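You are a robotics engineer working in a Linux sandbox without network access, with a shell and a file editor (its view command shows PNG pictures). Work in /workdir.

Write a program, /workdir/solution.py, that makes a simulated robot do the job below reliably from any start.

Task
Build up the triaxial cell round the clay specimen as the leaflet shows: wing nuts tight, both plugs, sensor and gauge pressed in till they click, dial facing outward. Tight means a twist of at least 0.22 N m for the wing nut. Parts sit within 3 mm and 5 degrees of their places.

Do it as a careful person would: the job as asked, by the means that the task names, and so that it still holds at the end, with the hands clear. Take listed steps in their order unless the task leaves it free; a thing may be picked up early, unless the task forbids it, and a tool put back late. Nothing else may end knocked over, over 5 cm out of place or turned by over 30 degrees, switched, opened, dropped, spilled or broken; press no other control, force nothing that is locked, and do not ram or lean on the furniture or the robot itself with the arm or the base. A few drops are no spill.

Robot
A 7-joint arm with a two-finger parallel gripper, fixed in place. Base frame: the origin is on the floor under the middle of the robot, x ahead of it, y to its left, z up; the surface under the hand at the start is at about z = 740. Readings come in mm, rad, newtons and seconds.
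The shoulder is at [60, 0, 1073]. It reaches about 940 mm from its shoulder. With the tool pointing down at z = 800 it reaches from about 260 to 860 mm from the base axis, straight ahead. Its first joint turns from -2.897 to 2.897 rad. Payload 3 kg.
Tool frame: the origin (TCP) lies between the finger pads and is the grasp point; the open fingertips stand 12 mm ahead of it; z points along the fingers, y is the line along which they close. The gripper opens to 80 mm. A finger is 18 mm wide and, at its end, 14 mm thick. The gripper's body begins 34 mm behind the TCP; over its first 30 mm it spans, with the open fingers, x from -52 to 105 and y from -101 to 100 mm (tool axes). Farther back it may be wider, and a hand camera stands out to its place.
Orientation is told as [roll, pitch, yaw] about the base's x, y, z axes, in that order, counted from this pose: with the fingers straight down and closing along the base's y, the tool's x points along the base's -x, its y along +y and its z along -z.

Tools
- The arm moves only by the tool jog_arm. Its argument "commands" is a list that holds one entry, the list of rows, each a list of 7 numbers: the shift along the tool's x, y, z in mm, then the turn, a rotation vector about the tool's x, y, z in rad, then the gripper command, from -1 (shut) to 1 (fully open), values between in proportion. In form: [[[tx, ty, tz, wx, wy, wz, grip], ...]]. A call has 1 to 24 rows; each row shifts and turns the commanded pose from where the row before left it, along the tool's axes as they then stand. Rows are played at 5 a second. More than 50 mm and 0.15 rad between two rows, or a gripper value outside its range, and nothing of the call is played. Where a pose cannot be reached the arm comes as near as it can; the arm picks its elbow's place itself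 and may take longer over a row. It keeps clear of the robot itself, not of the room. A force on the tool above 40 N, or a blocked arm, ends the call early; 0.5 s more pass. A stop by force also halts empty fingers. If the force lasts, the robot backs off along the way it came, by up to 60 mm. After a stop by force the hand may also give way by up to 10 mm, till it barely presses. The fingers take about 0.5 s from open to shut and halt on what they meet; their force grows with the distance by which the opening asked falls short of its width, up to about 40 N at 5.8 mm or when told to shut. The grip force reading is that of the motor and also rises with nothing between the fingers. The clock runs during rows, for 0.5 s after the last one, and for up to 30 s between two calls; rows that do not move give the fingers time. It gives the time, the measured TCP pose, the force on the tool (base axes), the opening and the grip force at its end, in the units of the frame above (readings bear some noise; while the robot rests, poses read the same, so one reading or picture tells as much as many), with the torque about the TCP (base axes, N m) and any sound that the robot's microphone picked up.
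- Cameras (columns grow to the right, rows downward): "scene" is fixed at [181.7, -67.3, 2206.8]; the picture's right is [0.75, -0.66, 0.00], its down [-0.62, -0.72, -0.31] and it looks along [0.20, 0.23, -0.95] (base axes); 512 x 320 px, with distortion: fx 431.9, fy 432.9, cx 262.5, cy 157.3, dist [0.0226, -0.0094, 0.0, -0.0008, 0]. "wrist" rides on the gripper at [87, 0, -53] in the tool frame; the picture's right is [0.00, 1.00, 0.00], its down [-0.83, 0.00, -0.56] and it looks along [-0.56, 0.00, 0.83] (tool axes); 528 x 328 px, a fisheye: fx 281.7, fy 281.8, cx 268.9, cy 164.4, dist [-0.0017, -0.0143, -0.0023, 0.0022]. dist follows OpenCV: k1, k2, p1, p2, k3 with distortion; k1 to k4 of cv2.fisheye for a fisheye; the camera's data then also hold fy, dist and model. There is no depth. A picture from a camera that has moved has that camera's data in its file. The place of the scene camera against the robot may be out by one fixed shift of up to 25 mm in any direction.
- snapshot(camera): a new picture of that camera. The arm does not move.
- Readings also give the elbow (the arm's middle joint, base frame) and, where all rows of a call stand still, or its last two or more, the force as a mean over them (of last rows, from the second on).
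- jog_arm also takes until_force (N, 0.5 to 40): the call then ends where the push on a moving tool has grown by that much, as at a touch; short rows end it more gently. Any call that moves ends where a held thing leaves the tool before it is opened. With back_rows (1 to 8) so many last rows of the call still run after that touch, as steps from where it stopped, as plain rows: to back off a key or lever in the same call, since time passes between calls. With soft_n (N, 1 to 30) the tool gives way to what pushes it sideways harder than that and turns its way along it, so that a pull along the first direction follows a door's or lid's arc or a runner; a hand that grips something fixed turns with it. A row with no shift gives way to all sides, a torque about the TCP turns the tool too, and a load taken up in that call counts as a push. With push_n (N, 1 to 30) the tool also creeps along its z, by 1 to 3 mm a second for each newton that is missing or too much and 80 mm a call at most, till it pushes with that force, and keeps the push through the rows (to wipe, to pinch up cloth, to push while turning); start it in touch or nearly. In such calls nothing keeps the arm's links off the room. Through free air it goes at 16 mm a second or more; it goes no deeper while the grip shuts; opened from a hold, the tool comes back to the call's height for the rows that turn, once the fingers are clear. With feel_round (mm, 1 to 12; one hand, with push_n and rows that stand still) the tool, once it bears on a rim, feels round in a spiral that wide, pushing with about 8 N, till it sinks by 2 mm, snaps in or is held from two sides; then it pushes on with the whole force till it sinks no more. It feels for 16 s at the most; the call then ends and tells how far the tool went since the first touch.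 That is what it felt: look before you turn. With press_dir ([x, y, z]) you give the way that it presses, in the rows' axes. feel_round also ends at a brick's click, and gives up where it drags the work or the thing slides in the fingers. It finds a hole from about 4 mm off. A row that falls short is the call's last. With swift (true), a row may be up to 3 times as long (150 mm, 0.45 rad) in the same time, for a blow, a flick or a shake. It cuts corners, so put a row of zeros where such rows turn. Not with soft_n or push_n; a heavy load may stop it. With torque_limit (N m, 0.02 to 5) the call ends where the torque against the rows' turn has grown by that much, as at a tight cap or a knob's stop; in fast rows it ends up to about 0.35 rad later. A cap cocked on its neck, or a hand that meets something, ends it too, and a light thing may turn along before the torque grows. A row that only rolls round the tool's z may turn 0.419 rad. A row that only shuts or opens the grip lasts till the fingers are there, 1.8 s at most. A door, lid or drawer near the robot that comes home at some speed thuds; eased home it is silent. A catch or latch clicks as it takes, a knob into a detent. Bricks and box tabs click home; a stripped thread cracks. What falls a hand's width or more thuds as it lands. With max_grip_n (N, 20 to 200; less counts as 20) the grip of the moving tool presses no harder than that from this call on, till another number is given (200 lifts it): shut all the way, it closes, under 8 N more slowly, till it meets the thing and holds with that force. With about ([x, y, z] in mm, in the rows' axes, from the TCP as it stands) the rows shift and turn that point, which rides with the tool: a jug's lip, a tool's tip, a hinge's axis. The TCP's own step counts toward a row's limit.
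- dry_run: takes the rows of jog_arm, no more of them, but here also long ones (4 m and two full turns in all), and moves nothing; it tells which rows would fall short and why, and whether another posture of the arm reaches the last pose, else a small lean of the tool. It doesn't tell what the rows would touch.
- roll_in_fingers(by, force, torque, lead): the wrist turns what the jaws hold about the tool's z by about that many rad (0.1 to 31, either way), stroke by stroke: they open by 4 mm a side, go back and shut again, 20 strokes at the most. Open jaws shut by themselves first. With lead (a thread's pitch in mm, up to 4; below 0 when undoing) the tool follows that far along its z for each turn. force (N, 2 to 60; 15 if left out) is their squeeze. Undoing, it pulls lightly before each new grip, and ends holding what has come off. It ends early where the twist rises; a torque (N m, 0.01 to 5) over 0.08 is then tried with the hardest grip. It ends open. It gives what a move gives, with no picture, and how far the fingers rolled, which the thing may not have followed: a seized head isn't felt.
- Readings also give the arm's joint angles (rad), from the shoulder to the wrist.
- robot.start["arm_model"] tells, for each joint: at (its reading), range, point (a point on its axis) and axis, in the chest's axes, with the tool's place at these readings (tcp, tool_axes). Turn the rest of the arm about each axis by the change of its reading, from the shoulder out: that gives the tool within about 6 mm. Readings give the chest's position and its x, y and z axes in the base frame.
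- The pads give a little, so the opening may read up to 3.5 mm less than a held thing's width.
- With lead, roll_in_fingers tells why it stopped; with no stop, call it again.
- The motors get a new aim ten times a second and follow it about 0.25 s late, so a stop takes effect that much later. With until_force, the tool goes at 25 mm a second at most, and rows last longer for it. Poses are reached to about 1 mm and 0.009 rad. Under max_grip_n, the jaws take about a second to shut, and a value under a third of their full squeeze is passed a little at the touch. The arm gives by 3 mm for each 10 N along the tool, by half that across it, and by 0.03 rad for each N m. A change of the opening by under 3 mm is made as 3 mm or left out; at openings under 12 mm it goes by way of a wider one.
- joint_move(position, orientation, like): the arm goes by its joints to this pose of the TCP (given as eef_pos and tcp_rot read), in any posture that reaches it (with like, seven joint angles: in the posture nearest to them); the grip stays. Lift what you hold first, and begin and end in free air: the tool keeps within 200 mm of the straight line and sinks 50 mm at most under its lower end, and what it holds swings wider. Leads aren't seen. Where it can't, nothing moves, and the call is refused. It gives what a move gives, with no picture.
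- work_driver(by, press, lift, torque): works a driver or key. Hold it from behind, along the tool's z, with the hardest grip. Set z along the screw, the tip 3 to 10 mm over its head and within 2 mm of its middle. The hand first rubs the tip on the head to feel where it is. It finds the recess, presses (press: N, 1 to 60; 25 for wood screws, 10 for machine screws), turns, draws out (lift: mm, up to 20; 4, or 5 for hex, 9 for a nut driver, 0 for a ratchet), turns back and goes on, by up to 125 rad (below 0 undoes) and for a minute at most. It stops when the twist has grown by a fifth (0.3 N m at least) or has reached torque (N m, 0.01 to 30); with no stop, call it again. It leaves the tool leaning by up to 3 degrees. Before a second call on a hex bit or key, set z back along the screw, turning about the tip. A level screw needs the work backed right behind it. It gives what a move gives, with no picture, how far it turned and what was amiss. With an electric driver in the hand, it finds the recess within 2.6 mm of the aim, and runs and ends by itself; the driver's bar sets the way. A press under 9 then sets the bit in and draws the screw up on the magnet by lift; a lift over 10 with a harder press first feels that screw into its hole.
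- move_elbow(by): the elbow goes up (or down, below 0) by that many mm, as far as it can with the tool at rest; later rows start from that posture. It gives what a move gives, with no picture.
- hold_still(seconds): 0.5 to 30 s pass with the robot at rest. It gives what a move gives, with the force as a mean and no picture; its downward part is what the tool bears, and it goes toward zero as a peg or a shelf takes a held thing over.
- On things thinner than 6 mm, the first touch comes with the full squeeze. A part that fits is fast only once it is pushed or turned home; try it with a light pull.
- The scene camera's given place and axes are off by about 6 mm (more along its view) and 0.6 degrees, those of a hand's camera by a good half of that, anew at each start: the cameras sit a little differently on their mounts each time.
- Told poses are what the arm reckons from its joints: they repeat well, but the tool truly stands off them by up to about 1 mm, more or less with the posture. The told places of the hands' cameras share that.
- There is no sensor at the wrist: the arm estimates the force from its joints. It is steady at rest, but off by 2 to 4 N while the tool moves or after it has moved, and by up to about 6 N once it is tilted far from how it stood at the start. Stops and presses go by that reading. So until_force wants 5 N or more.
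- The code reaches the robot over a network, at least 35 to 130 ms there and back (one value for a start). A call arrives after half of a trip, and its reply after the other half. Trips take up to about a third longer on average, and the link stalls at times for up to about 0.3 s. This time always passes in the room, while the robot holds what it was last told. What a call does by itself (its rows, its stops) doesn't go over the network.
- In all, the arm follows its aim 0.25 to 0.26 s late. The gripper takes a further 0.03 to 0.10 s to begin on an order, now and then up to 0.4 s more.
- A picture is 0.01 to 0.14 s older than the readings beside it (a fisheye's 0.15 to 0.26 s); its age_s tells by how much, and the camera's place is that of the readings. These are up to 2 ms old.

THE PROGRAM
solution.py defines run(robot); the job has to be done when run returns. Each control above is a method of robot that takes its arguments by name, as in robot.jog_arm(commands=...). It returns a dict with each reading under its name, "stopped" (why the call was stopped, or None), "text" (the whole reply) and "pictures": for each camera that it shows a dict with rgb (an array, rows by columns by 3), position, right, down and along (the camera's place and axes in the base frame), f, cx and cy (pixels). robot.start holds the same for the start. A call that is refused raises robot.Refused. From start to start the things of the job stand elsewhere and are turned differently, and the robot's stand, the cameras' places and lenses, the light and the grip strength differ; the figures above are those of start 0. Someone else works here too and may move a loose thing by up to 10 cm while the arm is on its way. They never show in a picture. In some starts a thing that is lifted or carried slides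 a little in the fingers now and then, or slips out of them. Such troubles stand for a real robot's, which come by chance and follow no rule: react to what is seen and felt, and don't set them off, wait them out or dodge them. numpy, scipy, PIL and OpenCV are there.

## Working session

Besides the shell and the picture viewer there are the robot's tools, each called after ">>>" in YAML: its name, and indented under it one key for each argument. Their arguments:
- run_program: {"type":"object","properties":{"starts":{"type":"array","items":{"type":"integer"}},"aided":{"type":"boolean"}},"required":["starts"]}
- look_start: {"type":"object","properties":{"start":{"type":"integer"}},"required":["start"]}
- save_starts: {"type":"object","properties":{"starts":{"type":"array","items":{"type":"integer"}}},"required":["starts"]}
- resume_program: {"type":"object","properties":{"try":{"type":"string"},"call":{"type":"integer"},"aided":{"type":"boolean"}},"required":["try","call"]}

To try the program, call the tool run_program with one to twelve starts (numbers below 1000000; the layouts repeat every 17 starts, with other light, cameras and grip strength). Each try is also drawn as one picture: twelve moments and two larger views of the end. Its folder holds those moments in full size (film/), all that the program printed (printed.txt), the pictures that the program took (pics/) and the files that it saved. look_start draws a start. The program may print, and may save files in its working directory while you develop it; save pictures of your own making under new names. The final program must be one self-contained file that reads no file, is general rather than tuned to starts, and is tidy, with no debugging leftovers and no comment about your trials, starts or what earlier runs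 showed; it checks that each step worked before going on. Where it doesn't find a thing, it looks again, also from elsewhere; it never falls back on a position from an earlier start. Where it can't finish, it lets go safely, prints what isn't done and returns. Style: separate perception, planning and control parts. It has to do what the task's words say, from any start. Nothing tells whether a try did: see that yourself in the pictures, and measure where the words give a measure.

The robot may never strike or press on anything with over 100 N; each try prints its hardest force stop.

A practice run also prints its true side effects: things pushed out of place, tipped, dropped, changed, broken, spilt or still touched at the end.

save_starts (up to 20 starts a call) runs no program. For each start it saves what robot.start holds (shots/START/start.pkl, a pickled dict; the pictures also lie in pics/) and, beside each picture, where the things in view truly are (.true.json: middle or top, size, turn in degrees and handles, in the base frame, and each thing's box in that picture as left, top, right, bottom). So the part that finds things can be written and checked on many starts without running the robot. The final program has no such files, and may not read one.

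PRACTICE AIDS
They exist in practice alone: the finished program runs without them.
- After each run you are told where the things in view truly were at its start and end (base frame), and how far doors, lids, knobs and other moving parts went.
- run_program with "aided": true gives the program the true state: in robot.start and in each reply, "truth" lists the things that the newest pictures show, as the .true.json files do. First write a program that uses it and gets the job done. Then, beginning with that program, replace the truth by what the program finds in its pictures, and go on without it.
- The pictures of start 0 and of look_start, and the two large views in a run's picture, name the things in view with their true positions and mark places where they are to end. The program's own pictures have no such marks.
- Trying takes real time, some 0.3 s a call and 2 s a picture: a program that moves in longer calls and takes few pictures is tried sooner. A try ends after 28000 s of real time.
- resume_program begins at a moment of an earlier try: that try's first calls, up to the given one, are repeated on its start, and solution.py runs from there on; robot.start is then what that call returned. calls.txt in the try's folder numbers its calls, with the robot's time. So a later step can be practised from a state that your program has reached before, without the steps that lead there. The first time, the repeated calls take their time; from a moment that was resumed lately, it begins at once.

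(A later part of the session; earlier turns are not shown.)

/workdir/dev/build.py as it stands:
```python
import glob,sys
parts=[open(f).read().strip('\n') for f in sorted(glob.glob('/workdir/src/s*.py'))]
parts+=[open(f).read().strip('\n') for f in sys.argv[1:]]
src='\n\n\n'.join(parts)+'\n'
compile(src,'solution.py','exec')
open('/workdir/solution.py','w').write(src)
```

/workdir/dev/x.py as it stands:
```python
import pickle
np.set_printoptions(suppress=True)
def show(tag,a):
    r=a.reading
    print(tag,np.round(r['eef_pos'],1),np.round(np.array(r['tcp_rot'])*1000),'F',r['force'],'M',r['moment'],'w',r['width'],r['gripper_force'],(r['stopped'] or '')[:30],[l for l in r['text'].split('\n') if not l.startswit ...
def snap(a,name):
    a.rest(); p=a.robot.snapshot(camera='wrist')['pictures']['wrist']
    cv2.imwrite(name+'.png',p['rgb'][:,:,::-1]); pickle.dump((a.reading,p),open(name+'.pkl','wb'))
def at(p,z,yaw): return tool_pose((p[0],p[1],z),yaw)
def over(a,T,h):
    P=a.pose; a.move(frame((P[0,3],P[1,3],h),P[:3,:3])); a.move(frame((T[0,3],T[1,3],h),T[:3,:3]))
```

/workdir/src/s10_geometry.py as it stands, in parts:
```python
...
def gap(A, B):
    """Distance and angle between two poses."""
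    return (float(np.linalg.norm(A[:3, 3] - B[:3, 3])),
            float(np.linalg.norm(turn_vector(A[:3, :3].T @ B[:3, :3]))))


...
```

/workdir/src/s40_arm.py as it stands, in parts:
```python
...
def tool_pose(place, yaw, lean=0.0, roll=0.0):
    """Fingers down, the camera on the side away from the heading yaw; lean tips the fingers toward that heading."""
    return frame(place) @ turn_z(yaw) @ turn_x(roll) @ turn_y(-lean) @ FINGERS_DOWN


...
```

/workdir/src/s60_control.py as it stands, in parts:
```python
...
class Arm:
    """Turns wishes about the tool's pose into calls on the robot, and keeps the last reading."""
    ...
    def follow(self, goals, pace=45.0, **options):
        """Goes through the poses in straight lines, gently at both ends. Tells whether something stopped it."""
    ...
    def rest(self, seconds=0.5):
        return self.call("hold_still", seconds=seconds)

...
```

>>> run_program:
  starts: [51,52,53,54,55,56,57,58,59]
  aided: true

```text
start 51: the program ran to its end; ended at 57 s after 53 calls; force stops 0; side effects: none; picture: runs/018_start51/film.png
truly, at the start (base frame, mm): cell base middle [525.0, 409.0, 837.0], turned -48.0 degrees; red sealing ring middle [258.0, 420.0, 759.0], turned -30.0 degrees; porous disc middle [128.0, 454.0, 760.0], turned -30.0 degrees; clay specimen middle [702.0, 251.0, 778.0], turned 102.0 degrees; porous disc middle [163.0, 516.0, 760.0], turned -30.0 degrees; brass loading cap middle [358.0, 318.0, 750.0], turned -173.0 degrees; steel ball middle [513.0, 168.0, 747.0], turned -83.0 degrees; clear cell wall middle [420.0, 577.0, 812.0], turned -26.0 degrees; blue cell head middle [232.0, 705.0, 763.0], turned -21.0 degrees; loading ram middle [298.0, 259.0, 778.0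], turned 156.0 degrees; wing nut middle [481.0, 99.0, 749.0], turned 35.0 degrees; wing nut middle [878.0, 74.0, 749.0], turned -13.0 degrees; wing nut middle [758.0, -42.0, 749.0], turned 4.0 degrees; wing nut middle [801.0, 122.0, 749.0], turned -176.0 degrees; yellow vent plug middle [362.0, 158.0, 748.0], turned -82.0 degrees; blue pressure sensor middle [579.0, 265.0, 751.0], turned -142.0 degrees
truly, at the end (base frame, mm): cell base middle [525.0, 409.0, 837.0], turned -48.0 degrees; red sealing ring middle [258.0, 420.0, 759.0], turned -30.0 degrees; porous disc middle [128.0, 454.0, 760.0], turned -30.0 degrees; clay specimen middle [702.0, 251.0, 778.0], turned 102.0 degrees; porous disc middle [163.0, 516.0, 760.0], turned -30.0 degrees; brass loading cap middle [358.0, 318.0, 750.0], turned -173.0 degrees; steel ball middle [513.0, 168.0, 747.0], turned -83.0 degrees; clear cell wall middle [420.0, 577.0, 812.0], turned -26.0 degrees; blue cell head middle [232.0, 705.0, 763.0], turned -21.0 degrees; loading ram middle [298.0, 259.0, 778.0], turned 156.0 degrees; wing nut middle [481.0, 99.0, 749.0], turned 35.0 degrees; wing nut middle [878.0, 74.0, 749.0], turned -13.0 degrees; wing nut middle [758.0, -42.0, 749.0], turned 4.0 degrees; wing nut middle [801.0, 122.0, 749.0], turned -176.0 degrees; yellow vent plug middle [362.0, 158.0, 748.0], turned -82.0 degrees; blue pressure sensor middle [579.0, 265.0, 751.0], turned -142.0 degrees

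start 52: the program ran to its end; ended at 61 s after 53 calls; force stops 0; side effects: none; picture: runs/018_start52/film.png
truly, at the start (base frame, mm): cell base middle [585.0, 388.0, 837.0], turned -46.0 degrees; red sealing ring middle [256.0, 430.0, 759.0], turned -46.0 degrees; porous disc middle [141.0, 500.0, 760.0], turned -46.0 degrees; clay specimen middle [799.0, 8.0, 778.0], turned 127.0 degrees; porous disc middle [193.0, 549.0, 760.0], turned -46.0 degrees; brass loading cap middle [599.0, 140.0, 750.0], turned -41.0 degrees; clear cell wall middle [415.0, 505.0, 812.0], turned -53.0 degrees; blue cell head middle [446.0, 680.0, 763.0], turned -140.0 degrees; loading ram middle [834.0, -61.0, 778.0], turned -92.0 degrees; wing nut middle [554.0, 88.0, 749.0], turned 138.0 degrees; wing nut middle [899.0, -44.0, 749.0], turned 83.0 degrees; wing nut middle [703.0, -10.0, 749.0], turned -159.0 degrees; wing nut middle [521.0, 222.0, 749.0], turned -115.0 degrees; yellow vent plug middle [734.0, -57.0, 748.0], turned 26.0 degrees; blue pressure sensor middle [699.0, 291.0, 751.0], turned 81.0 degrees; pressure gauge middle [462.0, 234.0, 751.0], turned -177.0 degrees
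truly, at the end (base frame, mm): cell base middle [585.0, 388.0, 837.0], turned -46.0 degrees; red sealing ring middle [256.0, 430.0, 759.0], turned -46.0 degrees; porous disc middle [141.0, 500.0, 760.0], turned -46.0 degrees; clay specimen middle [799.0, 8.0, 778.0], turned 127.0 degrees; porous disc middle [193.0, 549.0, 760.0], turned -46.0 degrees; brass loading cap middle [599.0, 140.0, 750.0], turned -41.0 degrees; steel ball middle [805.0, 178.0, 747.0], turned 151.0 degrees; clear cell wall middle [415.0, 505.0, 812.0], turned -53.0 degrees; blue cell head middle [446.0, 680.0, 763.0], turned -140.0 degrees; loading ram middle [834.0, -61.0, 778.0], turned -92.0 degrees; wing nut middle [554.0, 88.0, 749.0], turned 138.0 degrees; wing nut middle [899.0, -44.0, 749.0], turned 83.0 degrees; wing nut middle [703.0, -10.0, 749.0], turned -159.0 degrees; wing nut middle [521.0, 222.0, 749.0], turned -115.0 degrees; yellow vent plug middle [734.0, -57.0, 748.0], turned 26.0 degrees; blue pressure sensor middle [699.0, 291.0, 751.0], turned 81.0 degrees

start 53: the program ran to its end; ended at 62 s after 53 calls; force stops 0; side effects: none; picture: runs/018_start53/film.png
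truly, at the start (base frame, mm): cell base middle [491.0, 288.0, 837.0], turned -41.0 degrees; red sealing ring middle [260.0, 319.0, 759.0], turned -36.0 degrees; porous disc middle [134.0, 367.0, 760.0], turned -36.0 degrees; clay specimen middle [585.0, -114.0, 778.0], turned 13.0 degrees; porous disc middle [177.0, 425.0, 760.0], turned -36.0 degrees; brass loading cap middle [807.0, -45.0, 750.0], turned 11.0 degrees; steel ball middle [700.0, -21.0, 747.0], turned -8.0 degrees; clear cell wall middle [374.0, 498.0, 812.0], turned -92.0 degrees; blue cell head middle [202.0, 621.0, 763.0], turned 30.0 degrees; loading ram middle [661.0, 217.0, 778.0], turned -136.0 degrees; wing nut middle [483.0, 2.0, 749.0], turned 24.0 degrees; wing nut middle [426.0, 81.0, 749.0], turned -113.0 degrees; wing nut middle [745.0, -179.0, 749.0], turned -140.0 degrees; wing nut middle [682.0, -78.0, 749.0], turned -73.0 degrees; yellow vent plug middle [583.0, -19.0, 748.0], turned -12.0 degrees; blue pressure sensor middle [596.0, 112.0, 751.0], turned 119.0 degrees
truly, at the end (base frame, mm): cell base middle [491.0, 288.0, 837.0], turned -41.0 degrees; red sealing ring middle [260.0, 319.0, 759.0], turned -36.0 degrees; porous disc middle [134.0, 367.0, 760.0], turned -36.0 degrees; clay specimen middle [585.0, -114.0, 778.0], turned 13.0 degrees; porous disc middle [177.0, 425.0, 760.0], turned -36.0 degrees; brass loading cap middle [807.0, -45.0, 750.0], turned 11.0 degrees; steel ball middle [700.0, -21.0, 747.0], turned -8.0 degrees; clear cell wall middle [374.0, 498.0, 812.0], turned -92.0 degrees; blue cell head middle [202.0, 621.0, 763.0], turned 30.0 degrees; loading ram middle [661.0, 217.0, 778.0], turned -136.0 degrees; wing nut middle [483.0, 2.0, 749.0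], turned 24.0 degrees; wing nut middle [426.0, 81.0, 749.0], turned -113.0 degrees; wing nut middle [745.0, -179.0, 749.0], turned -140.0 degrees; wing nut middle [682.0, -78.0, 749.0], turned -73.0 degrees; yellow vent plug middle [583.0, -19.0, 748.0], turned -12.0 degrees; blue pressure sensor middle [596.0, 112.0, 751.0], turned 119.0 degrees

start 54: the program ran to its end; ended at 60 s after 53 calls; force stops 0; side effects: none; picture: runs/018_start54/film.png
truly, at the start (base frame, mm): cell base middle [524.0, 482.0, 837.0], turned -44.0 degrees; red sealing ring middle [300.0, 516.0, 759.0], turned -32.0 degrees; porous disc middle [171.0, 555.0, 760.0], turned -32.0 degrees; clay specimen middle [862.0, 226.0, 778.0], turned -120.0 degrees; porous disc middle [210.0, 616.0, 760.0], turned -32.0 degrees; brass loading cap middle [804.0, 275.0, 750.0], turned -85.0 degrees; steel ball middle [569.0, 82.0, 747.0], turned -145.0 degrees; clear cell wall middle [425.0, 668.0, 812.0], turned 14.0 degrees; blue cell head middle [246.0, 832.0, 763.0], turned -106.0 degrees; loading ram middle [391.0, 388.0, 778.0], turned -5.0 degrees; wing nut middle [426.0, 332.0, 749.0], turned -93.0 degrees; wing nut middle [524.0, 183.0, 749.0], turned 29.0 degrees; wing nut middle [742.0, 72.0, 749.0], turned -49.0 degrees; wing nut middle [513.0, 271.0, 749.0], turned -130.0 degrees; yellow vent plug middle [695.0, 19.0, 748.0], turned 137.0 degrees; blue pressure sensor middle [619.0, 117.0, 751.0], turned -132.0 degrees
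truly, at the end (base frame, mm): cell base middle [524.0, 482.0, 837.0], turned -44.0 degrees; red sealing ring middle [300.0, 516.0, 759.0], turned -32.0 degrees; porous disc middle [171.0, 555.0, 760.0], turned -32.0 degrees; clay specimen middle [862.0, 226.0, 778.0], turned -120.0 degrees; porous disc middle [210.0, 616.0, 760.0], turned -32.0 degrees; brass loading cap middle [804.0, 275.0, 750.0], turned -85.0 degrees; steel ball middle [569.0, 82.0, 747.0], turned -145.0 degrees; clear cell wall middle [425.0, 668.0, 812.0], turned 14.0 degrees; blue cell head middle [246.0, 832.0, 763.0], turned -106.0 degrees; loading ram middle [391.0, 388.0, 778.0], turned -5.0 degrees; wing nut middle [426.0, 332.0, 749.0], turned -93.0 degrees; wing nut middle [524.0, 183.0, 749.0], turned 29.0 degrees; wing nut middle [742.0, 72.0, 749.0], turned -49.0 degrees; wing nut middle [513.0, 271.0, 749.0], turned -130.0 degrees; yellow vent plug middle [695.0, 19.0, 748.0], turned 137.0 degrees; blue pressure sensor middle [619.0, 117.0, 751.0], turned -132.0 degrees

start 55: the program ran to its end; ended at 56 s after 53 calls; force stops 0; side effects: none; picture: runs/018_start55/film.png
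truly, at the start (base frame, mm): cell base middle [474.0, 356.0, 837.0], turned 104.0 degrees; red sealing ring middle [218.0, 411.0, 759.0], turned -46.0 degrees; porous disc middle [102.0, 479.0, 760.0], turned -46.0 degrees; clay specimen middle [704.0, 282.0, 778.0], turned -156.0 degrees; porous disc middle [153.0, 529.0, 760.0], turned -46.0 degrees; brass loading cap middle [360.0, 199.0, 750.0], turned 19.0 degrees; clear cell wall middle [331.0, 518.0, 812.0], turned -52.0 degrees; blue cell head middle [363.0, 715.0, 763.0], turned 23.0 degrees; loading ram middle [909.0, 44.0, 778.0], turned 177.0 degrees; wing nut middle [550.0, 79.0, 749.0], turned 105.0 degrees; wing nut middle [538.0, 182.0, 749.0], turned -141.0 degrees; wing nut middle [815.0, -67.0, 749.0], turned -1.0 degrees; wing nut middle [855.0, 76.0, 749.0], turned 121.0 degrees; yellow vent plug middle [453.0, 53.0, 748.0], turned -174.0 degrees; blue pressure sensor middle [745.0, 153.0, 751.0], turned 125.0 degrees; pressure gauge middle [632.0, 44.0, 751.0], turned 104.0 degrees
truly, at the end (base frame, mm): cell base middle [474.0, 356.0, 837.0], turned 104.0 degrees; red sealing ring middle [218.0, 411.0, 759.0], turned -46.0 degrees; porous disc middle [102.0, 479.0, 760.0], turned -46.0 degrees; clay specimen middle [704.0, 282.0, 778.0], turned -156.0 degrees; porous disc middle [153.0, 529.0, 760.0], turned -46.0 degrees; brass loading cap middle [360.0, 199.0, 750.0], turned 19.0 degrees; steel ball middle [713.0, -88.0, 747.0], turned 140.0 degrees; clear cell wall middle [331.0, 518.0, 812.0], turned -52.0 degrees; blue cell head middle [363.0, 715.0, 763.0], turned 23.0 degrees; loading ram middle [909.0, 44.0, 778.0], turned 177.0 degrees; wing nut middle [550.0, 79.0, 749.0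], turned 105.0 degrees; wing nut middle [538.0, 182.0, 749.0], turned -141.0 degrees; wing nut middle [815.0, -67.0, 749.0], turned -1.0 degrees; wing nut middle [855.0, 76.0, 749.0], turned 121.0 degrees; yellow vent plug middle [453.0, 53.0, 748.0], turned -174.0 degrees; blue pressure sensor middle [745.0, 153.0, 751.0], turned 125.0 degrees

start 56: the program ran to its end; ended at 56 s after 53 calls; force stops 0; side effects: none; picture: runs/018_start56/film.png
truly, at the start (base frame, mm): cell base middle [564.0, 379.0, 837.0], turned -47.0 degrees; red sealing ring middle [294.0, 409.0, 759.0], turned -41.0 degrees; porous disc middle [173.0, 468.0, 760.0], turned -41.0 degrees; clay specimen middle [718.0, -42.0, 778.0], turned 5.0 degrees; porous disc middle [220.0, 522.0, 760.0], turned -41.0 degrees; brass loading cap middle [897.0, 126.0, 750.0], turned -97.0 degrees; steel ball middle [459.0, 166.0, 747.0], turned 160.0 degrees; clear cell wall middle [469.0, 611.0, 812.0], turned -132.0 degrees; blue cell head middle [250.0, 699.0, 763.0], turned 162.0 degrees; loading ram middle [731.0, 316.0, 778.0], turned -88.0 degrees; wing nut middle [797.0, -78.0, 749.0], turned -64.0 degrees; wing nut middle [389.0, 276.0, 749.0], turned 43.0 degrees; wing nut middle [442.0, 244.0, 749.0], turned 4.0 degrees; wing nut middle [896.0, -26.0, 749.0], turned -100.0 degrees; yellow vent plug middle [658.0, 164.0, 748.0], turned 22.0 degrees; blue pressure sensor middle [673.0, -88.0, 751.0], turned -149.0 degrees
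truly, at the end (base frame, mm): cell base middle [564.0, 379.0, 837.0], turned -47.0 degrees; red sealing ring middle [294.0, 409.0, 759.0], turned -41.0 degrees; porous disc middle [173.0, 468.0, 760.0], turned -41.0 degrees; clay specimen middle [718.0, -42.0, 778.0], turned 5.0 degrees; porous disc middle [220.0, 522.0, 760.0], turned -41.0 degrees; brass loading cap middle [897.0, 126.0, 750.0], turned -97.0 degrees; steel ball middle [459.0, 166.0, 747.0], turned 160.0 degrees; clear cell wall middle [469.0, 611.0, 812.0], turned -132.0 degrees; blue cell head middle [250.0, 699.0, 763.0], turned 162.0 degrees; loading ram middle [731.0, 316.0, 778.0], turned -88.0 degrees; wing nut middle [797.0, -78.0, 749.0], turned -64.0 degrees; wing nut middle [389.0, 276.0, 749.0], turned 43.0 degrees; wing nut middle [442.0, 244.0, 749.0], turned 4.0 degrees; wing nut middle [896.0, -26.0, 749.0], turned -100.0 degrees; yellow vent plug middle [658.0, 164.0, 748.0], turned 22.0 degrees; blue pressure sensor middle [673.0, -88.0, 751.0], turned -149.0 degrees

start 57: the program ran to its end; ended at 57 s after 53 calls; force stops 0; side effects: none; picture: runs/018_start57/film.png
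truly, at the start (base frame, mm): cell base middle [476.0, 348.0, 837.0], turned -36.0 degrees; red sealing ring middle [275.0, 462.0, 759.0], turned -46.0 degrees; porous disc middle [158.0, 530.0, 760.0], turned -46.0 degrees; clay specimen middle [655.0, -35.0, 778.0], turned 66.0 degrees; porous disc middle [209.0, 580.0, 760.0], turned -46.0 degrees; brass loading cap middle [493.0, 113.0, 750.0], turned 43.0 degrees; steel ball middle [596.0, 97.0, 747.0], turned -91.0 degrees; clear cell wall middle [446.0, 595.0, 812.0], turned 98.0 degrees; blue cell head middle [301.0, 705.0, 763.0], turned -65.0 degrees; loading ram middle [608.0, 23.0, 778.0], turned 94.0 degrees; wing nut middle [726.0, -104.0, 749.0], turned -117.0 degrees; wing nut middle [839.0, -34.0, 749.0], turned 116.0 degrees; wing nut middle [788.0, -170.0, 749.0], turned -91.0 degrees; wing nut middle [669.0, 255.0, 749.0], turned -69.0 degrees; yellow vent plug middle [678.0, 66.0, 748.0], turned 105.0 degrees; blue pressure sensor middle [791.0, -116.0, 751.0], turned -130.0 degrees
truly, at the end (base frame, mm): cell base middle [476.0, 348.0, 837.0], turned -36.0 degrees; red sealing ring middle [275.0, 462.0, 759.0], turned -46.0 degrees; porous disc middle [158.0, 530.0, 760.0], turned -46.0 degrees; clay specimen middle [655.0, -35.0, 778.0], turned 66.0 degrees; porous disc middle [209.0, 580.0, 760.0], turned -46.0 degrees; brass loading cap middle [493.0, 113.0, 750.0], turned 43.0 degrees; steel ball middle [596.0, 97.0, 747.0], turned -91.0 degrees; clear cell wall middle [446.0, 595.0, 812.0], turned 98.0 degrees; blue cell head middle [301.0, 705.0, 763.0], turned -65.0 degrees; loading ram middle [608.0, 23.0, 778.0], turned 94.0 degrees; wing nut middle [726.0, -104.0, 749.0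], turned -117.0 degrees; wing nut middle [839.0, -34.0, 749.0], turned 116.0 degrees; wing nut middle [788.0, -170.0, 749.0], turned -91.0 degrees; wing nut middle [669.0, 255.0, 749.0], turned -69.0 degrees; yellow vent plug middle [678.0, 66.0, 748.0], turned 105.0 degrees; blue pressure sensor middle [791.0, -116.0, 751.0], turned -130.0 degrees

start 58: the program ran to its end; ended at 58 s after 53 calls; force stops 0; side effects: none; picture: runs/018_start58/film.png
truly, at the start (base frame, mm): cell base middle [404.0, 307.0, 837.0], turned 149.0 degrees; red sealing ring middle [184.0, 473.0, 759.0], turned -44.0 degrees; porous disc middle [66.0, 538.0, 760.0], turned -44.0 degrees; clay specimen middle [696.0, -93.0, 778.0], turned 138.0 degrees; porous disc middle [116.0, 590.0, 760.0], turned -44.0 degrees; brass loading cap middle [573.0, 383.0, 750.0], turned 159.0 degrees; clear cell wall middle [347.0, 559.0, 812.0], turned -70.0 degrees; blue cell head middle [403.0, 738.0, 763.0], turned 125.0 degrees; loading ram middle [644.0, 459.0, 778.0], turned -43.0 degrees; wing nut middle [695.0, 311.0, 749.0], turned -136.0 degrees; wing nut middle [516.0, 75.0, 749.0], turned 42.0 degrees; wing nut middle [634.0, 68.0, 749.0], turned 45.0 degrees; wing nut middle [587.0, 32.0, 749.0], turned 120.0 degrees; yellow vent plug middle [860.0, 42.0, 748.0], turned -131.0 degrees; blue pressure sensor middle [838.0, 89.0, 751.0], turned -139.0 degrees; pressure gauge middle [723.0, 16.0, 751.0], turned -90.0 degrees
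truly, at the end (base frame, mm): cell base middle [404.0, 307.0, 837.0], turned 149.0 degrees; red sealing ring middle [184.0, 473.0, 759.0], turned -44.0 degrees; porous disc middle [66.0, 538.0, 760.0], turned -44.0 degrees; clay specimen middle [696.0, -93.0, 778.0], turned 138.0 degrees; porous disc middle [116.0, 590.0, 760.0], turned -44.0 degrees; brass loading cap middle [573.0, 383.0, 750.0], turned 159.0 degrees; steel ball middle [794.0, 134.0, 747.0], turned -25.0 degrees; clear cell wall middle [347.0, 559.0, 812.0], turned -70.0 degrees; blue cell head middle [403.0, 738.0, 763.0], turned 125.0 degrees; loading ram middle [644.0, 459.0, 778.0], turned -43.0 degrees; wing nut middle [695.0, 311.0, 749.0], turned -136.0 degrees; wing nut middle [516.0, 75.0, 749.0], turned 42.0 degrees; wing nut middle [634.0, 68.0, 749.0], turned 45.0 degrees; wing nut middle [587.0, 32.0, 749.0], turned 120.0 degrees; yellow vent plug middle [860.0, 42.0, 748.0], turned -131.0 degrees; blue pressure sensor middle [838.0, 89.0, 751.0], turned -139.0 degrees

start 59: the program ran to its end; ended at 58 s after 53 calls; force stops 0; side effects: none; picture: runs/018_start59/film.png
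truly, at the start (base frame, mm): cell base middle [533.0, 392.0, 837.0], turned -45.0 degrees; red sealing ring middle [268.0, 430.0, 759.0], turned -53.0 degrees; porous disc middle [161.0, 513.0, 760.0], turned -53.0 degrees; clay specimen middle [785.0, -43.0, 778.0], turned -47.0 degrees; porous disc middle [219.0, 556.0, 760.0], turned -53.0 degrees; brass loading cap middle [542.0, 217.0, 750.0], turned -9.0 degrees; steel ball middle [755.0, -3.0, 747.0], turned -15.0 degrees; clear cell wall middle [609.0, 601.0, 812.0], turned 102.0 degrees; blue cell head middle [279.0, 732.0, 763.0], turned 57.0 degrees; loading ram middle [698.0, 65.0, 778.0], turned -149.0 degrees; wing nut middle [443.0, 247.0, 749.0], turned 64.0 degrees; wing nut middle [720.0, 324.0, 749.0], turned -86.0 degrees; wing nut middle [738.0, 42.0, 749.0], turned 36.0 degrees; wing nut middle [558.0, 98.0, 749.0], turned -27.0 degrees; yellow vent plug middle [659.0, 8.0, 748.0], turned -52.0 degrees; blue pressure sensor middle [622.0, -20.0, 751.0], turned -79.0 degrees
truly, at the end (base frame, mm): cell base middle [533.0, 392.0, 837.0], turned -45.0 degrees; clay specimen middle [785.0, -43.0, 778.0], turned -47.0 degrees; brass loading cap middle [542.0, 217.0, 750.0], turned -9.0 degrees; steel ball middle [755.0, -3.0, 747.0], turned -15.0 degrees; clear cell wall middle [609.0, 601.0, 812.0], turned 102.0 degrees; blue cell head middle [279.0, 732.0, 763.0], turned 57.0 degrees; loading ram middle [698.0, 65.0, 778.0], turned -149.0 degrees; wing nut middle [443.0, 247.0, 749.0], turned 64.0 degrees; wing nut middle [720.0, 324.0, 749.0], turned -86.0 degrees; wing nut middle [738.0, 42.0, 749.0], turned 36.0 degrees; wing nut middle [558.0, 98.0, 749.0], turned -27.0 degrees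; yellow vent plug middle [659.0, 8.0, 748.0], turned -52.0 degrees; blue pressure sensor middle [622.0, -20.0, 751.0], turned -79.0 degrees; pressure gauge middle [641.0, 140.0, 758.0], turned -167.0 degrees; red blanking plug middle [639.0, -62.0, 750.0], turned 174.0 degrees; ball holder middle [674.0, 152.0, 748.0], turned -32.0 degrees
```

>>> run_program:
  starts: [60,61,62,63,64,65,66,67]
  aided: true

```text
start 60: the program ran to its end; ended at 59 s after 53 calls; force stops 0; side effects: none; picture: runs/019_start60/film.png
truly, at the start (base frame, mm): cell base middle [493.0, 437.0, 837.0], turned 124.0 degrees; red sealing ring middle [184.0, 507.0, 759.0], turned -42.0 degrees; porous disc middle [63.0, 566.0, 760.0], turned -42.0 degrees; clay specimen middle [735.0, -15.0, 778.0], turned 147.0 degrees; porous disc middle [111.0, 620.0, 760.0], turned -42.0 degrees; brass loading cap middle [549.0, 260.0, 750.0], turned 29.0 degrees; clear cell wall middle [476.0, 672.0, 812.0], turned 136.0 degrees; blue cell head middle [270.0, 768.0, 763.0], turned 61.0 degrees; loading ram middle [685.0, 403.0, 778.0], turned -7.0 degrees; wing nut middle [461.0, 206.0, 749.0], turned 61.0 degrees; wing nut middle [695.0, 115.0, 749.0], turned -29.0 degrees; wing nut middle [627.0, -2.0, 749.0], turned 54.0 degrees; wing nut middle [905.0, 121.0, 749.0], turned -166.0 degrees; yellow vent plug middle [559.0, 191.0, 748.0], turned 171.0 degrees; blue pressure sensor middle [737.0, 273.0, 751.0], turned -111.0 degrees; pressure gauge middle [603.0, 83.0, 751.0], turned -4.0 degrees
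truly, at the end (base frame, mm): cell base middle [493.0, 437.0, 837.0], turned 124.0 degrees; red sealing ring middle [184.0, 507.0, 759.0], turned -42.0 degrees; porous disc middle [63.0, 566.0, 760.0], turned -42.0 degrees; clay specimen middle [735.0, -15.0, 778.0], turned 147.0 degrees; porous disc middle [111.0, 620.0, 760.0], turned -42.0 degrees; brass loading cap middle [549.0, 260.0, 750.0], turned 29.0 degrees; steel ball middle [825.0, 211.0, 747.0], turned -64.0 degrees; clear cell wall middle [476.0, 672.0, 812.0], turned 136.0 degrees; blue cell head middle [270.0, 768.0, 763.0], turned 61.0 degrees; loading ram middle [685.0, 403.0, 778.0], turned -7.0 degrees; wing nut middle [461.0, 206.0, 749.0], turned 61.0 degrees; wing nut middle [695.0, 115.0, 749.0], turned -29.0 degrees; wing nut middle [627.0, -2.0, 749.0], turned 54.0 degrees; wing nut middle [905.0, 121.0, 749.0], turned -166.0 degrees; yellow vent plug middle [559.0, 191.0, 748.0], turned 171.0 degrees; blue pressure sensor middle [737.0, 273.0, 751.0], turned -111.0 degrees

start 61: the program ran to its end; ended at 59 s after 53 calls; force stops 0; side effects: none; picture: runs/019_start61/film.png
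truly, at the start (base frame, mm): cell base middle [605.0, -55.0, 837.0], turned -96.0 degrees; red sealing ring middle [482.0, 247.0, 759.0], turned -88.0 degrees; porous disc middle [442.0, 376.0, 760.0], turned -88.0 degrees; clay specimen middle [620.0, -541.0, 778.0], turned 5.0 degrees; porous disc middle [514.0, 378.0, 760.0], turned -88.0 degrees; brass loading cap middle [479.0, 106.0, 750.0], turned -71.0 degrees; steel ball middle [488.0, -456.0, 747.0], turned 175.0 degrees; clear cell wall middle [637.0, 173.0, 812.0], turned 3.0 degrees; blue cell head middle [674.0, 365.0, 763.0], turned -52.0 degrees; loading ram middle [715.0, -487.0, 778.0], turned 8.0 degrees; wing nut middle [412.0, 18.0, 749.0], turned -44.0 degrees; wing nut middle [446.0, -528.0, 749.0], turned 103.0 degrees; wing nut middle [424.0, -72.0, 749.0], turned -17.0 degrees; wing nut middle [409.0, -441.0, 749.0], turned 10.0 degrees; yellow vent plug middle [571.0, -493.0, 748.0], turned -24.0 degrees; blue pressure sensor middle [360.0, -297.0, 751.0], turned 115.0 degrees
truly, at the end (base frame, mm): cell base middle [605.0, -55.0, 837.0], turned -96.0 degrees; red sealing ring middle [482.0, 247.0, 759.0], turned -88.0 degrees; porous disc middle [442.0, 376.0, 760.0], turned -88.0 degrees; clay specimen middle [620.0, -541.0, 778.0], turned 5.0 degrees; porous disc middle [514.0, 378.0, 760.0], turned -88.0 degrees; brass loading cap middle [479.0, 106.0, 750.0], turned -71.0 degrees; steel ball middle [488.0, -456.0, 747.0], turned 175.0 degrees; clear cell wall middle [637.0, 173.0, 812.0], turned 3.0 degrees; blue cell head middle [674.0, 365.0, 763.0], turned -52.0 degrees; loading ram middle [715.0, -487.0, 778.0], turned 8.0 degrees; wing nut middle [446.0, -528.0,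 749.0], turned 103.0 degrees; wing nut middle [409.0, -441.0, 749.0], turned 10.0 degrees; yellow vent plug middle [571.0, -493.0, 748.0], turned -24.0 degrees; blue pressure sensor middle [360.0, -297.0, 751.0], turned 115.0 degrees; pressure gauge middle [693.0, -287.0, 751.0], turned 162.0 degrees; red blanking plug middle [678.0, -369.0, 750.0], turned -7.0 degrees

start 62: the program ran to its end; ended at 59 s after 53 calls; force stops 0; side effects: none; picture: runs/019_start62/film.png
truly, at the start (base frame, mm): cell base middle [490.0, -96.0, 837.0], turned -105.0 degrees; red sealing ring middle [406.0, 135.0, 759.0], turned -79.0 degrees; porous disc middle [345.0, 255.0, 760.0], turned -79.0 degrees; clay specimen middle [315.0, -108.0, 778.0], turned 101.0 degrees; porous disc middle [416.0, 269.0, 760.0], turned -79.0 degrees; brass loading cap middle [343.0, -351.0, 750.0], turned -69.0 degrees; steel ball middle [599.0, -435.0, 747.0], turned 69.0 degrees; clear cell wall middle [571.0, 111.0, 812.0], turned -36.0 degrees; blue cell head middle [639.0, 313.0, 763.0], turned -7.0 degrees; loading ram middle [418.0, -288.0, 778.0], turned -5.0 degrees; wing nut middle [550.0, -374.0, 749.0], turned -122.0 degrees; wing nut middle [605.0, -321.0, 749.0], turned -94.0 degrees; wing nut middle [340.0, -428.0, 749.0], turned 80.0 degrees; wing nut middle [594.0, -568.0, 749.0], turned -154.0 degrees; yellow vent plug middle [445.0, -478.0, 748.0], turned 81.0 degrees; blue pressure sensor middle [401.0, -568.0, 751.0], turned -109.0 degrees
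truly, at the end (base frame, mm): cell base middle [490.0, -96.0, 837.0], turned -105.0 degrees; red sealing ring middle [406.0, 135.0, 759.0], turned -79.0 degrees; porous disc middle [416.0, 269.0, 760.0], turned -79.0 degrees; brass loading cap middle [343.0, -351.0, 750.0], turned -69.0 degrees; steel ball middle [599.0, -435.0, 747.0], turned 69.0 degrees; clear cell wall middle [571.0, 111.0, 812.0], turned -36.0 degrees; blue cell head middle [639.0, 313.0, 763.0], turned -7.0 degrees; loading ram middle [418.0, -288.0, 778.0], turned -5.0 degrees; wing nut middle [550.0, -374.0, 749.0], turned -122.0 degrees; wing nut middle [605.0, -321.0, 749.0], turned -94.0 degrees; wing nut middle [340.0, -428.0, 749.0], turned 80.0 degrees; wing nut middle [594.0, -568.0, 749.0], turned -154.0 degrees; yellow vent plug middle [445.0, -478.0, 748.0], turned 81.0 degrees; blue pressure sensor middle [401.0, -568.0, 751.0], turned -109.0 degrees; pressure gauge middle [352.0, -386.0, 754.0], turned 65.0 degrees; red blanking plug middle [360.0, -529.0, 750.0], turned -175.0 degrees

start 63: the program ran to its end; ended at 60 s after 53 calls; force stops 0; side effects: none; picture: runs/019_start63/film.png
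truly, at the start (base frame, mm): cell base middle [546.0, -153.0, 837.0], turned 2.0 degrees; red sealing ring middle [348.0, 52.0, 759.0], turned -97.0 degrees; porous disc middle [327.0, 186.0, 760.0], turned -97.0 degrees; clay specimen middle [377.0, -515.0, 778.0], turned 60.0 degrees; porous disc middle [399.0, 177.0, 760.0], turned -97.0 degrees; brass loading cap middle [464.0, -675.0, 750.0], turned 131.0 degrees; steel ball middle [407.0, -676.0, 747.0], turned 98.0 degrees; clear cell wall middle [506.0, 41.0, 812.0], turned -3.0 degrees; blue cell head middle [610.0, 200.0, 763.0], turned -66.0 degrees; loading ram middle [326.0, -650.0, 778.0], turned 50.0 degrees; wing nut middle [315.0, -147.0, 749.0], turned 101.0 degrees; wing nut middle [358.0, -254.0, 749.0], turned 109.0 degrees; wing nut middle [569.0, -374.0, 749.0], turned -87.0 degrees; wing nut middle [319.0, -347.0, 749.0], turned 153.0 degrees; yellow vent plug middle [401.0, -354.0, 748.0], turned -76.0 degrees; blue pressure sensor middle [430.0, -598.0, 751.0], turned -81.0 degrees
truly, at the end (base frame, mm): cell base middle [546.0, -153.0, 837.0], turned 2.0 degrees; red sealing ring middle [348.0, 52.0, 759.0], turned -97.0 degrees; clay specimen middle [377.0, -515.0, 778.0], turned 60.0 degrees; brass loading cap middle [464.0, -675.0, 750.0], turned 131.0 degrees; steel ball middle [407.0, -676.0, 747.0], turned 98.0 degrees; clear cell wall middle [506.0, 41.0, 812.0], turned -3.0 degrees; blue cell head middle [610.0, 200.0, 763.0], turned -66.0 degrees; loading ram middle [326.0, -650.0, 778.0], turned 50.0 degrees; wing nut middle [358.0, -254.0, 749.0], turned 109.0 degrees; wing nut middle [569.0, -374.0, 749.0], turned -87.0 degrees; wing nut middle [319.0, -347.0,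 749.0], turned 153.0 degrees; yellow vent plug middle [401.0, -354.0, 748.0], turned -76.0 degrees; blue pressure sensor middle [430.0, -598.0, 751.0], turned -81.0 degrees; pressure gauge middle [286.0, -479.0, 751.0], turned 55.0 degrees; red blanking plug middle [578.0, -568.0, 750.0], turned -76.0 degrees; ball holder middle [402.0, -445.0, 748.0], turned -90.0 degrees

start 64: the program crashed; ended at 31 s after 27 calls; force stops 0; side effects: none; picture: runs/019_start64/film.png
truly, at the start (base frame, mm): cell base middle [397.0, 402.0, 837.0], turned -46.0 degrees; red sealing ring middle [159.0, 434.0, 759.0], turned -36.0 degrees; porous disc middle [33.0, 480.0, 760.0], turned -36.0 degrees; clay specimen middle [645.0, 231.0, 778.0], turned -134.0 degrees; porous disc middle [74.0, 538.0, 760.0], turned -36.0 degrees; brass loading cap middle [215.0, 289.0, 750.0], turned -118.0 degrees; steel ball middle [327.0, 153.0, 747.0], turned 178.0 degrees; clear cell wall middle [272.0, 554.0, 812.0], turned -87.0 degrees; blue cell head middle [175.0, 784.0, 763.0], turned -82.0 degrees; loading ram middle [486.0, 299.0, 778.0], turned -24.0 degrees; wing nut middle [609.0, 279.0, 749.0], turned -92.0 degrees; wing nut middle [453.0, 90.0, 749.0], turned -3.0 degrees; wing nut middle [527.0, 107.0, 749.0], turned -14.0 degrees; wing nut middle [609.0, -49.0, 749.0], turned -88.0 degrees; yellow vent plug middle [361.0, 119.0, 748.0], turned -42.0 degrees; blue pressure sensor middle [563.0, 36.0, 751.0], turned 164.0 degrees
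truly, at the end (base frame, mm): cell base middle [397.0, 402.0, 837.0], turned -46.0 degrees; red sealing ring middle [159.0, 434.0, 759.0], turned -36.0 degrees; porous disc middle [33.0, 480.0, 760.0], turned -36.0 degrees; clay specimen middle [645.0, 231.0, 778.0], turned -134.0 degrees; porous disc middle [74.0, 538.0, 760.0], turned -36.0 degrees; brass loading cap middle [215.0, 289.0, 750.0], turned -118.0 degrees; steel ball middle [327.0, 153.0, 747.0], turned 178.0 degrees; clear cell wall middle [272.0, 554.0, 812.0], turned -87.0 degrees; blue cell head middle [175.0, 784.0, 763.0], turned -82.0 degrees; loading ram middle [486.0, 299.0, 778.0], turned -24.0 degrees; wing nut middle [609.0, 279.0, 749.0], turned -92.0 degrees; wing nut middle [453.0, 90.0, 749.0], turned -3.0 degrees; wing nut middle [527.0, 107.0, 749.0], turned -14.0 degrees; wing nut middle [609.0, -49.0, 749.0], turned -88.0 degrees; yellow vent plug middle [361.0, 119.0, 748.0], turned -42.0 degrees; blue pressure sensor middle [563.0, 36.0, 751.0], turned 164.0 degrees
Traceback (most recent call last):
  File "solution.py", line 761, in run
    go(math.radians(d),380,-0.2); shot(f'in{d}')
    ~~^^^^^^^^^^^^^^^^^^^^^^^^^^
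  File "solution.py", line 753, in go
    a.move(*g)
    ~~~~~~^^^^
  File "solution.py", line 718, in move
    raise Trouble("the arm did not arrive")
<run_path>.Trouble: the arm did not arrive

start 65: the program ran to its end; ended at 58 s after 53 calls; force stops 0; side effects: none; picture: runs/019_start65/film.png
truly, at the start (base frame, mm): cell base middle [592.0, 213.0, 837.0], turned -37.0 degrees; red sealing ring middle [320.0, 302.0, 759.0], turned -45.0 degrees; porous disc middle [203.0, 368.0, 760.0], turned -45.0 degrees; clay specimen middle [890.0, 173.0, 778.0], turned -136.0 degrees; porous disc middle [254.0, 419.0, 760.0], turned -45.0 degrees; brass loading cap middle [520.0, 49.0, 750.0], turned -96.0 degrees; steel ball middle [556.0, -27.0, 747.0], turned -38.0 degrees; clear cell wall middle [487.0, 400.0, 812.0], turned 73.0 degrees; blue cell head middle [311.0, 584.0, 763.0], turned 93.0 degrees; loading ram middle [770.0, 167.0, 778.0], turned 156.0 degrees; wing nut middle [440.0, 102.0, 749.0], turned -37.0 degrees; wing nut middle [685.0, -84.0, 749.0], turned 130.0 degrees; wing nut middle [847.0, -140.0, 749.0], turned 54.0 degrees; wing nut middle [733.0, -152.0, 749.0], turned 121.0 degrees; yellow vent plug middle [609.0, 33.0, 748.0], turned -137.0 degrees; blue pressure sensor middle [929.0, 4.0, 751.0], turned -30.0 degrees
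truly, at the end (base frame, mm): cell base middle [592.0, 213.0, 837.0], turned -37.0 degrees; red sealing ring middle [320.0, 302.0, 759.0], turned -45.0 degrees; porous disc middle [203.0, 368.0, 760.0], turned -45.0 degrees; clay specimen middle [890.0, 173.0, 778.0], turned -136.0 degrees; porous disc middle [254.0, 419.0, 760.0], turned -45.0 degrees; brass loading cap middle [520.0, 49.0, 750.0], turned -96.0 degrees; steel ball middle [556.0, -27.0, 747.0], turned -38.0 degrees; clear cell wall middle [487.0, 400.0, 812.0], turned 73.0 degrees; blue cell head middle [311.0, 584.0, 763.0], turned 93.0 degrees; loading ram middle [770.0, 167.0, 778.0], turned 156.0 degrees; wing nut middle [440.0, 102.0, 749.0], turned -37.0 degrees; wing nut middle [685.0, -84.0, 749.0], turned 130.0 degrees; wing nut middle [847.0, -140.0, 749.0], turned 54.0 degrees; wing nut middle [733.0, -152.0, 749.0], turned 121.0 degrees; yellow vent plug middle [609.0, 33.0, 748.0], turned -137.0 degrees; blue pressure sensor middle [929.0, 4.0, 751.0], turned -30.0 degrees

start 66: the program ran to its end; ended at 55 s after 53 calls; force stops 0; side effects: none; picture: runs/019_start66/film.png
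truly, at the start (base frame, mm): cell base middle [520.0, 436.0, 837.0], turned 153.0 degrees; red sealing ring middle [212.0, 493.0, 759.0], turned -51.0 degrees; porous disc middle [102.0, 572.0, 760.0], turned -51.0 degrees; clay specimen middle [766.0, -96.0, 778.0], turned 176.0 degrees; porous disc middle [159.0, 617.0, 760.0], turned -51.0 degrees; brass loading cap middle [297.0, 303.0, 750.0], turned -125.0 degrees; steel ball middle [667.0, -120.0, 747.0], turned -93.0 degrees; clear cell wall middle [365.0, 577.0, 812.0], turned -39.0 degrees; blue cell head middle [234.0, 711.0, 763.0], turned 41.0 degrees; loading ram middle [864.0, 70.0, 778.0], turned 35.0 degrees; wing nut middle [430.0, 257.0, 749.0], turned -25.0 degrees; wing nut middle [695.0, 248.0, 749.0], turned -16.0 degrees; wing nut middle [652.0, -37.0, 749.0], turned -175.0 degrees; wing nut middle [547.0, 64.0, 749.0], turned -57.0 degrees; yellow vent plug middle [689.0, 193.0, 748.0], turned -79.0 degrees; blue pressure sensor middle [757.0, -2.0, 751.0], turned 50.0 degrees
truly, at the end (base frame, mm): cell base middle [520.0, 436.0, 837.0], turned 153.0 degrees; red sealing ring middle [212.0, 493.0, 759.0], turned -51.0 degrees; porous disc middle [102.0, 572.0, 760.0], turned -51.0 degrees; clay specimen middle [766.0, -96.0, 778.0], turned 176.0 degrees; porous disc middle [159.0, 617.0, 760.0], turned -51.0 degrees; brass loading cap middle [297.0, 303.0, 750.0], turned -125.0 degrees; steel ball middle [667.0, -120.0, 747.0], turned -93.0 degrees; clear cell wall middle [365.0, 577.0, 812.0], turned -39.0 degrees; blue cell head middle [234.0, 711.0, 763.0], turned 41.0 degrees; loading ram middle [864.0, 70.0, 778.0], turned 35.0 degrees; wing nut middle [430.0, 257.0, 749.0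], turned -25.0 degrees; wing nut middle [695.0, 248.0, 749.0], turned -16.0 degrees; wing nut middle [652.0, -37.0, 749.0], turned -175.0 degrees; wing nut middle [547.0, 64.0, 749.0], turned -57.0 degrees; yellow vent plug middle [689.0, 193.0, 748.0], turned -79.0 degrees; blue pressure sensor middle [757.0, -2.0, 751.0], turned 50.0 degrees

start 67: the program ran to its end; ended at 57 s after 53 calls; force stops 0; side effects: none; picture: runs/019_start67/film.png
truly, at the start (base frame, mm): cell base middle [460.0, -106.0, 837.0], turned -90.0 degrees; red sealing ring middle [440.0, 81.0, 759.0], turned -102.0 degrees; porous disc middle [433.0, 216.0, 760.0], turned -102.0 degrees; clay specimen middle [420.0, -421.0, 778.0], turned 178.0 degrees; porous disc middle [503.0, 201.0, 760.0], turned -102.0 degrees; brass loading cap middle [670.0, -312.0, 750.0], turned 134.0 degrees; steel ball middle [614.0, -131.0, 747.0], turned 66.0 degrees; clear cell wall middle [671.0, 19.0, 812.0], turned -78.0 degrees; blue cell head middle [656.0, 381.0, 763.0], turned 154.0 degrees; loading ram middle [362.0, -382.0, 778.0], turned 145.0 degrees; wing nut middle [466.0, -251.0, 749.0], turned -97.0 degrees; wing nut middle [366.0, -503.0, 749.0], turned 165.0 degrees; wing nut middle [434.0, -570.0, 749.0], turned 146.0 degrees; wing nut middle [405.0, -251.0, 749.0], turned -56.0 degrees; yellow vent plug middle [407.0, -329.0, 748.0], turned -166.0 degrees; blue pressure sensor middle [512.0, -485.0, 751.0], turned -111.0 degrees
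truly, at the end (base frame, mm): cell base middle [460.0, -106.0, 837.0], turned -90.0 degrees; red sealing ring middle [440.0, 81.0, 759.0], turned -102.0 degrees; porous disc middle [433.0, 216.0, 760.0], turned -102.0 degrees; clay specimen middle [420.0, -421.0, 778.0], turned 178.0 degrees; porous disc middle [503.0, 201.0, 760.0], turned -102.0 degrees; brass loading cap middle [670.0, -312.0, 750.0], turned 134.0 degrees; clear cell wall middle [671.0, 19.0, 812.0], turned -78.0 degrees; blue cell head middle [656.0, 381.0, 763.0], turned 154.0 degrees; loading ram middle [362.0, -382.0, 778.0], turned 145.0 degrees; wing nut middle [466.0, -251.0, 749.0], turned -97.0 degrees; wing nut middle [366.0, -503.0, 749.0], turned 165.0 degrees; wing nut middle [434.0, -570.0, 749.0], turned 146.0 degrees; wing nut middle [405.0, -251.0, 749.0], turned -56.0 degrees; yellow vent plug middle [407.0, -329.0, 748.0], turned -166.0 degrees; blue pressure sensor middle [512.0, -485.0, 751.0], turned -111.0 degrees; pressure gauge middle [705.0, -229.0, 751.0], turned -107.0 degrees
```

```bash
cd /workdir; ls runs | tail -18 | tr '\n' ' '
```

```text
017_start36 018_start51 018_start52 018_start53 018_start54 018_start55 018_start56 018_start57 018_start58 018_start59 019_start60 019_start61 019_start62 019_start63 019_start64 019_start65 019_start66 019_start67 
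```

```bash
cd /workdir && tail -4 runs/019_start64/calls.txt | cut -c1-700; ls runs/019_start64 runs/019_start64/pics | tr '\n' ' '; cat runs/019_start64/pics/$(ls runs/019_start64/pics | grep json | tail -1) | head -c 900
```

```text
24 26.2 s jog_arm
25 27.2 s hold_still
26 27.3 s snapshot
27 30.9 s jog_arm
runs/019_start64: calls.txt film film.png pics printed.txt solution.py  runs/019_start64/pics: 000_scene.json 000_scene.png 000_wrist.json 000_wrist.png 005_wrist.json 005_wrist.png 008_wrist.json 008_wrist.png 012_wrist.json 012_wrist.png 015_wrist.json 015_wrist.png 019_wrist.json 019_wrist.png 022_wrist.json 022_wrist.png 027_wrist.json 027_wrist.png 031_wrist.json 031_wrist.png {"position": [5.8, 301.1, 1089.9], "right": [-0.9857, -0.1681, -0.0044], "down": [-0.1568, 0.909, 0.3862], "along": [-0.0608, 0.3814, -0.9224], "f": 281.7, "cx": 268.9, "cy": 164.4, "fy": 281.8, "dist": [-0.0017, -0.0143, -0.0023, 0.0022], "model": "fisheye", "age_s": 0.176}
```

```bash
cd /workdir && cat > dev/e10.py <<'E'
def run(robot):
    a=Arm(robot); a.rest(); print(a.joints, a.reading['elbow'])
    A=math.radians(93); a.follow([tool_pose((60+590*math.cos(A),590*math.sin(A),1020),A)]); show('t',a); print(a.joints,a.reading['elbow'])
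E
python3 dev/build.py dev/x.py dev/e10.py
```

```text
(no output)
```

>>> resume_program:
  try: "019_start64"
  call: 25

```text
start 64: the program ran to its end; ended at 31 s after 2 calls; force stops 0; side effects: none; picture: runs/020_start64/film.png
truly, at the start (base frame, mm): cell base middle [397.0, 402.0, 837.0], turned -46.0 degrees; red sealing ring middle [159.0, 434.0, 759.0], turned -36.0 degrees; porous disc middle [33.0, 480.0, 760.0], turned -36.0 degrees; clay specimen middle [645.0, 231.0, 778.0], turned -134.0 degrees; porous disc middle [74.0, 538.0, 760.0], turned -36.0 degrees; brass loading cap middle [215.0, 289.0, 750.0], turned -118.0 degrees; steel ball middle [327.0, 153.0, 747.0], turned 178.0 degrees; clear cell wall middle [272.0, 554.0, 812.0], turned -87.0 degrees; blue cell head middle [175.0, 784.0, 763.0], turned -82.0 degrees; loading ram middle [486.0, 299.0, 778.0], turned -24.0 degrees; wing nut middle [609.0, 279.0, 749.0], turned -92.0 degrees; wing nut middle [453.0, 90.0, 749.0], turned -3.0 degrees; wing nut middle [527.0, 107.0, 749.0], turned -14.0 degrees; wing nut middle [609.0, -49.0, 749.0], turned -88.0 degrees; yellow vent plug middle [361.0, 119.0, 748.0], turned -42.0 degrees; blue pressure sensor middle [563.0, 36.0, 751.0], turned 164.0 degrees
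truly, at the end (base frame, mm): cell base middle [397.0, 402.0, 837.0], turned -46.0 degrees; red sealing ring middle [159.0, 434.0, 759.0], turned -36.0 degrees; porous disc middle [33.0, 480.0, 760.0], turned -36.0 degrees; clay specimen middle [645.0, 231.0, 778.0], turned -134.0 degrees; porous disc middle [74.0, 538.0, 760.0], turned -36.0 degrees; brass loading cap middle [215.0, 289.0, 750.0], turned -118.0 degrees; clear cell wall middle [272.0, 554.0, 812.0], turned -87.0 degrees; blue cell head middle [175.0, 784.0, 763.0], turned -82.0 degrees; loading ram middle [486.0, 299.0, 778.0], turned -24.0 degrees; wing nut middle [609.0, 279.0, 749.0], turned -92.0 degrees; wing nut middle [453.0, 90.0, 749.0], turned -3.0 degrees; wing nut middle [527.0, 107.0, 749.0], turned -14.0 degrees; wing nut middle [609.0, -49.0, 749.0], turned -88.0 degrees; yellow vent plug middle [361.0, 119.0, 748.0], turned -42.0 degrees; blue pressure sensor middle [563.0, 36.0, 751.0], turned 164.0 degrees; pressure gauge middle [725.0, 66.0, 751.0], turned 5.0 degrees
[ 1.433 -0.347  0.304  2.525  0.101  1.15  -0.082] [31.0, -30.1, 1397.0]
t [  28.5  589.5 1020.1] [   9.    0. 1630.] F [-0.2, 0.1, -0.2] M [-0.15, -0.21, -0.03] w 79.7 0.1  []
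[ 1.328  0.183  0.307  1.979 -0.056  0.988  0.033] [68.2, 137.0, 1368.9]
```

```bash
cd /workdir && cat > dev/e10.py <<'E'
def run(robot):
    a=Arm(robot); a.rest(); print(a.joints, a.reading['elbow'])
    g=[tool_pose((60+380*math.cos(A),380*math.sin(A),1020),A,-0.2) for A in np.radians([90,100])]
    print(a.follow(g)); show('t',a); print(a.joints,a.reading['elbow'],gap(a.pose,g[-1])); a.rest(); show('t',a); print(gap(a.pose,g[-1]))
E
python3 dev/build.py dev/x.py dev/e10.py
```

```text
(no output)
```

>>> resume_program:
  try: "019_start64"
  call: 25

```text
start 64: the program ran to its end; ended at 31 s after 3 calls; force stops 0; side effects: none; picture: runs/021_start64/film.png
truly, at the start (base frame, mm): cell base middle [397.0, 402.0, 837.0], turned -46.0 degrees; red sealing ring middle [159.0, 434.0, 759.0], turned -36.0 degrees; porous disc middle [33.0, 480.0, 760.0], turned -36.0 degrees; clay specimen middle [645.0, 231.0, 778.0], turned -134.0 degrees; porous disc middle [74.0, 538.0, 760.0], turned -36.0 degrees; brass loading cap middle [215.0, 289.0, 750.0], turned -118.0 degrees; steel ball middle [327.0, 153.0, 747.0], turned 178.0 degrees; clear cell wall middle [272.0, 554.0, 812.0], turned -87.0 degrees; blue cell head middle [175.0, 784.0, 763.0], turned -82.0 degrees; loading ram middle [486.0, 299.0, 778.0], turned -24.0 degrees; wing nut middle [609.0, 279.0, 749.0], turned -92.0 degrees; wing nut middle [453.0, 90.0, 749.0], turned -3.0 degrees; wing nut middle [527.0, 107.0, 749.0], turned -14.0 degrees; wing nut middle [609.0, -49.0, 749.0], turned -88.0 degrees; yellow vent plug middle [361.0, 119.0, 748.0], turned -42.0 degrees; blue pressure sensor middle [563.0, 36.0, 751.0], turned 164.0 degrees
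truly, at the end (base frame, mm): cell base middle [397.0, 402.0, 837.0], turned -46.0 degrees; red sealing ring middle [159.0, 434.0, 759.0], turned -36.0 degrees; porous disc middle [33.0, 480.0, 760.0], turned -36.0 degrees; clay specimen middle [645.0, 231.0, 778.0], turned -134.0 degrees; porous disc middle [74.0, 538.0, 760.0], turned -36.0 degrees; brass loading cap middle [215.0, 289.0, 750.0], turned -118.0 degrees; steel ball middle [327.0, 153.0, 747.0], turned 178.0 degrees; clear cell wall middle [272.0, 554.0, 812.0], turned -87.0 degrees; blue cell head middle [175.0, 784.0, 763.0], turned -82.0 degrees; loading ram middle [486.0, 299.0, 778.0], turned -24.0 degrees; wing nut middle [609.0, 279.0, 749.0], turned -92.0 degrees; wing nut middle [453.0, 90.0, 749.0], turned -3.0 degrees; wing nut middle [527.0, 107.0, 749.0], turned -14.0 degrees; wing nut middle [609.0, -49.0, 749.0], turned -88.0 degrees; yellow vent plug middle [361.0, 119.0, 748.0], turned -42.0 degrees; blue pressure sensor middle [563.0, 36.0, 751.0], turned 164.0 degrees
[ 1.433 -0.347  0.304  2.525  0.101  1.15  -0.082] [31.0, -30.1, 1397.0]
False
t [  -5.9  374.2 1019.8] [   7.  202. 1754.] F [0.0, 1.1, 1.3] M [-0.14, -0.02, -0.11] w 79.7 0.1  []
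[ 1.417 -0.346  0.314  2.525  0.112  1.152 -0.105] [30.2, -29.0, 1396.9] (0.21948822653163788, 0.010195391521123223)
t [  -6.   374.7 1019.8] [   3.  201. 1752.] F [-0.2, 1.4, 1.3] M [-0.19, -0.03, -0.13] w 79.7 0.1  []
(0.5137776116767305, 0.006821113657204371)
```

```bash
cd /workdir && sed -i 's/\[90,100\]/[110,120]/' dev/e10.py && python3 dev/build.py dev/x.py dev/e10.py
```

```text
(no output)
```

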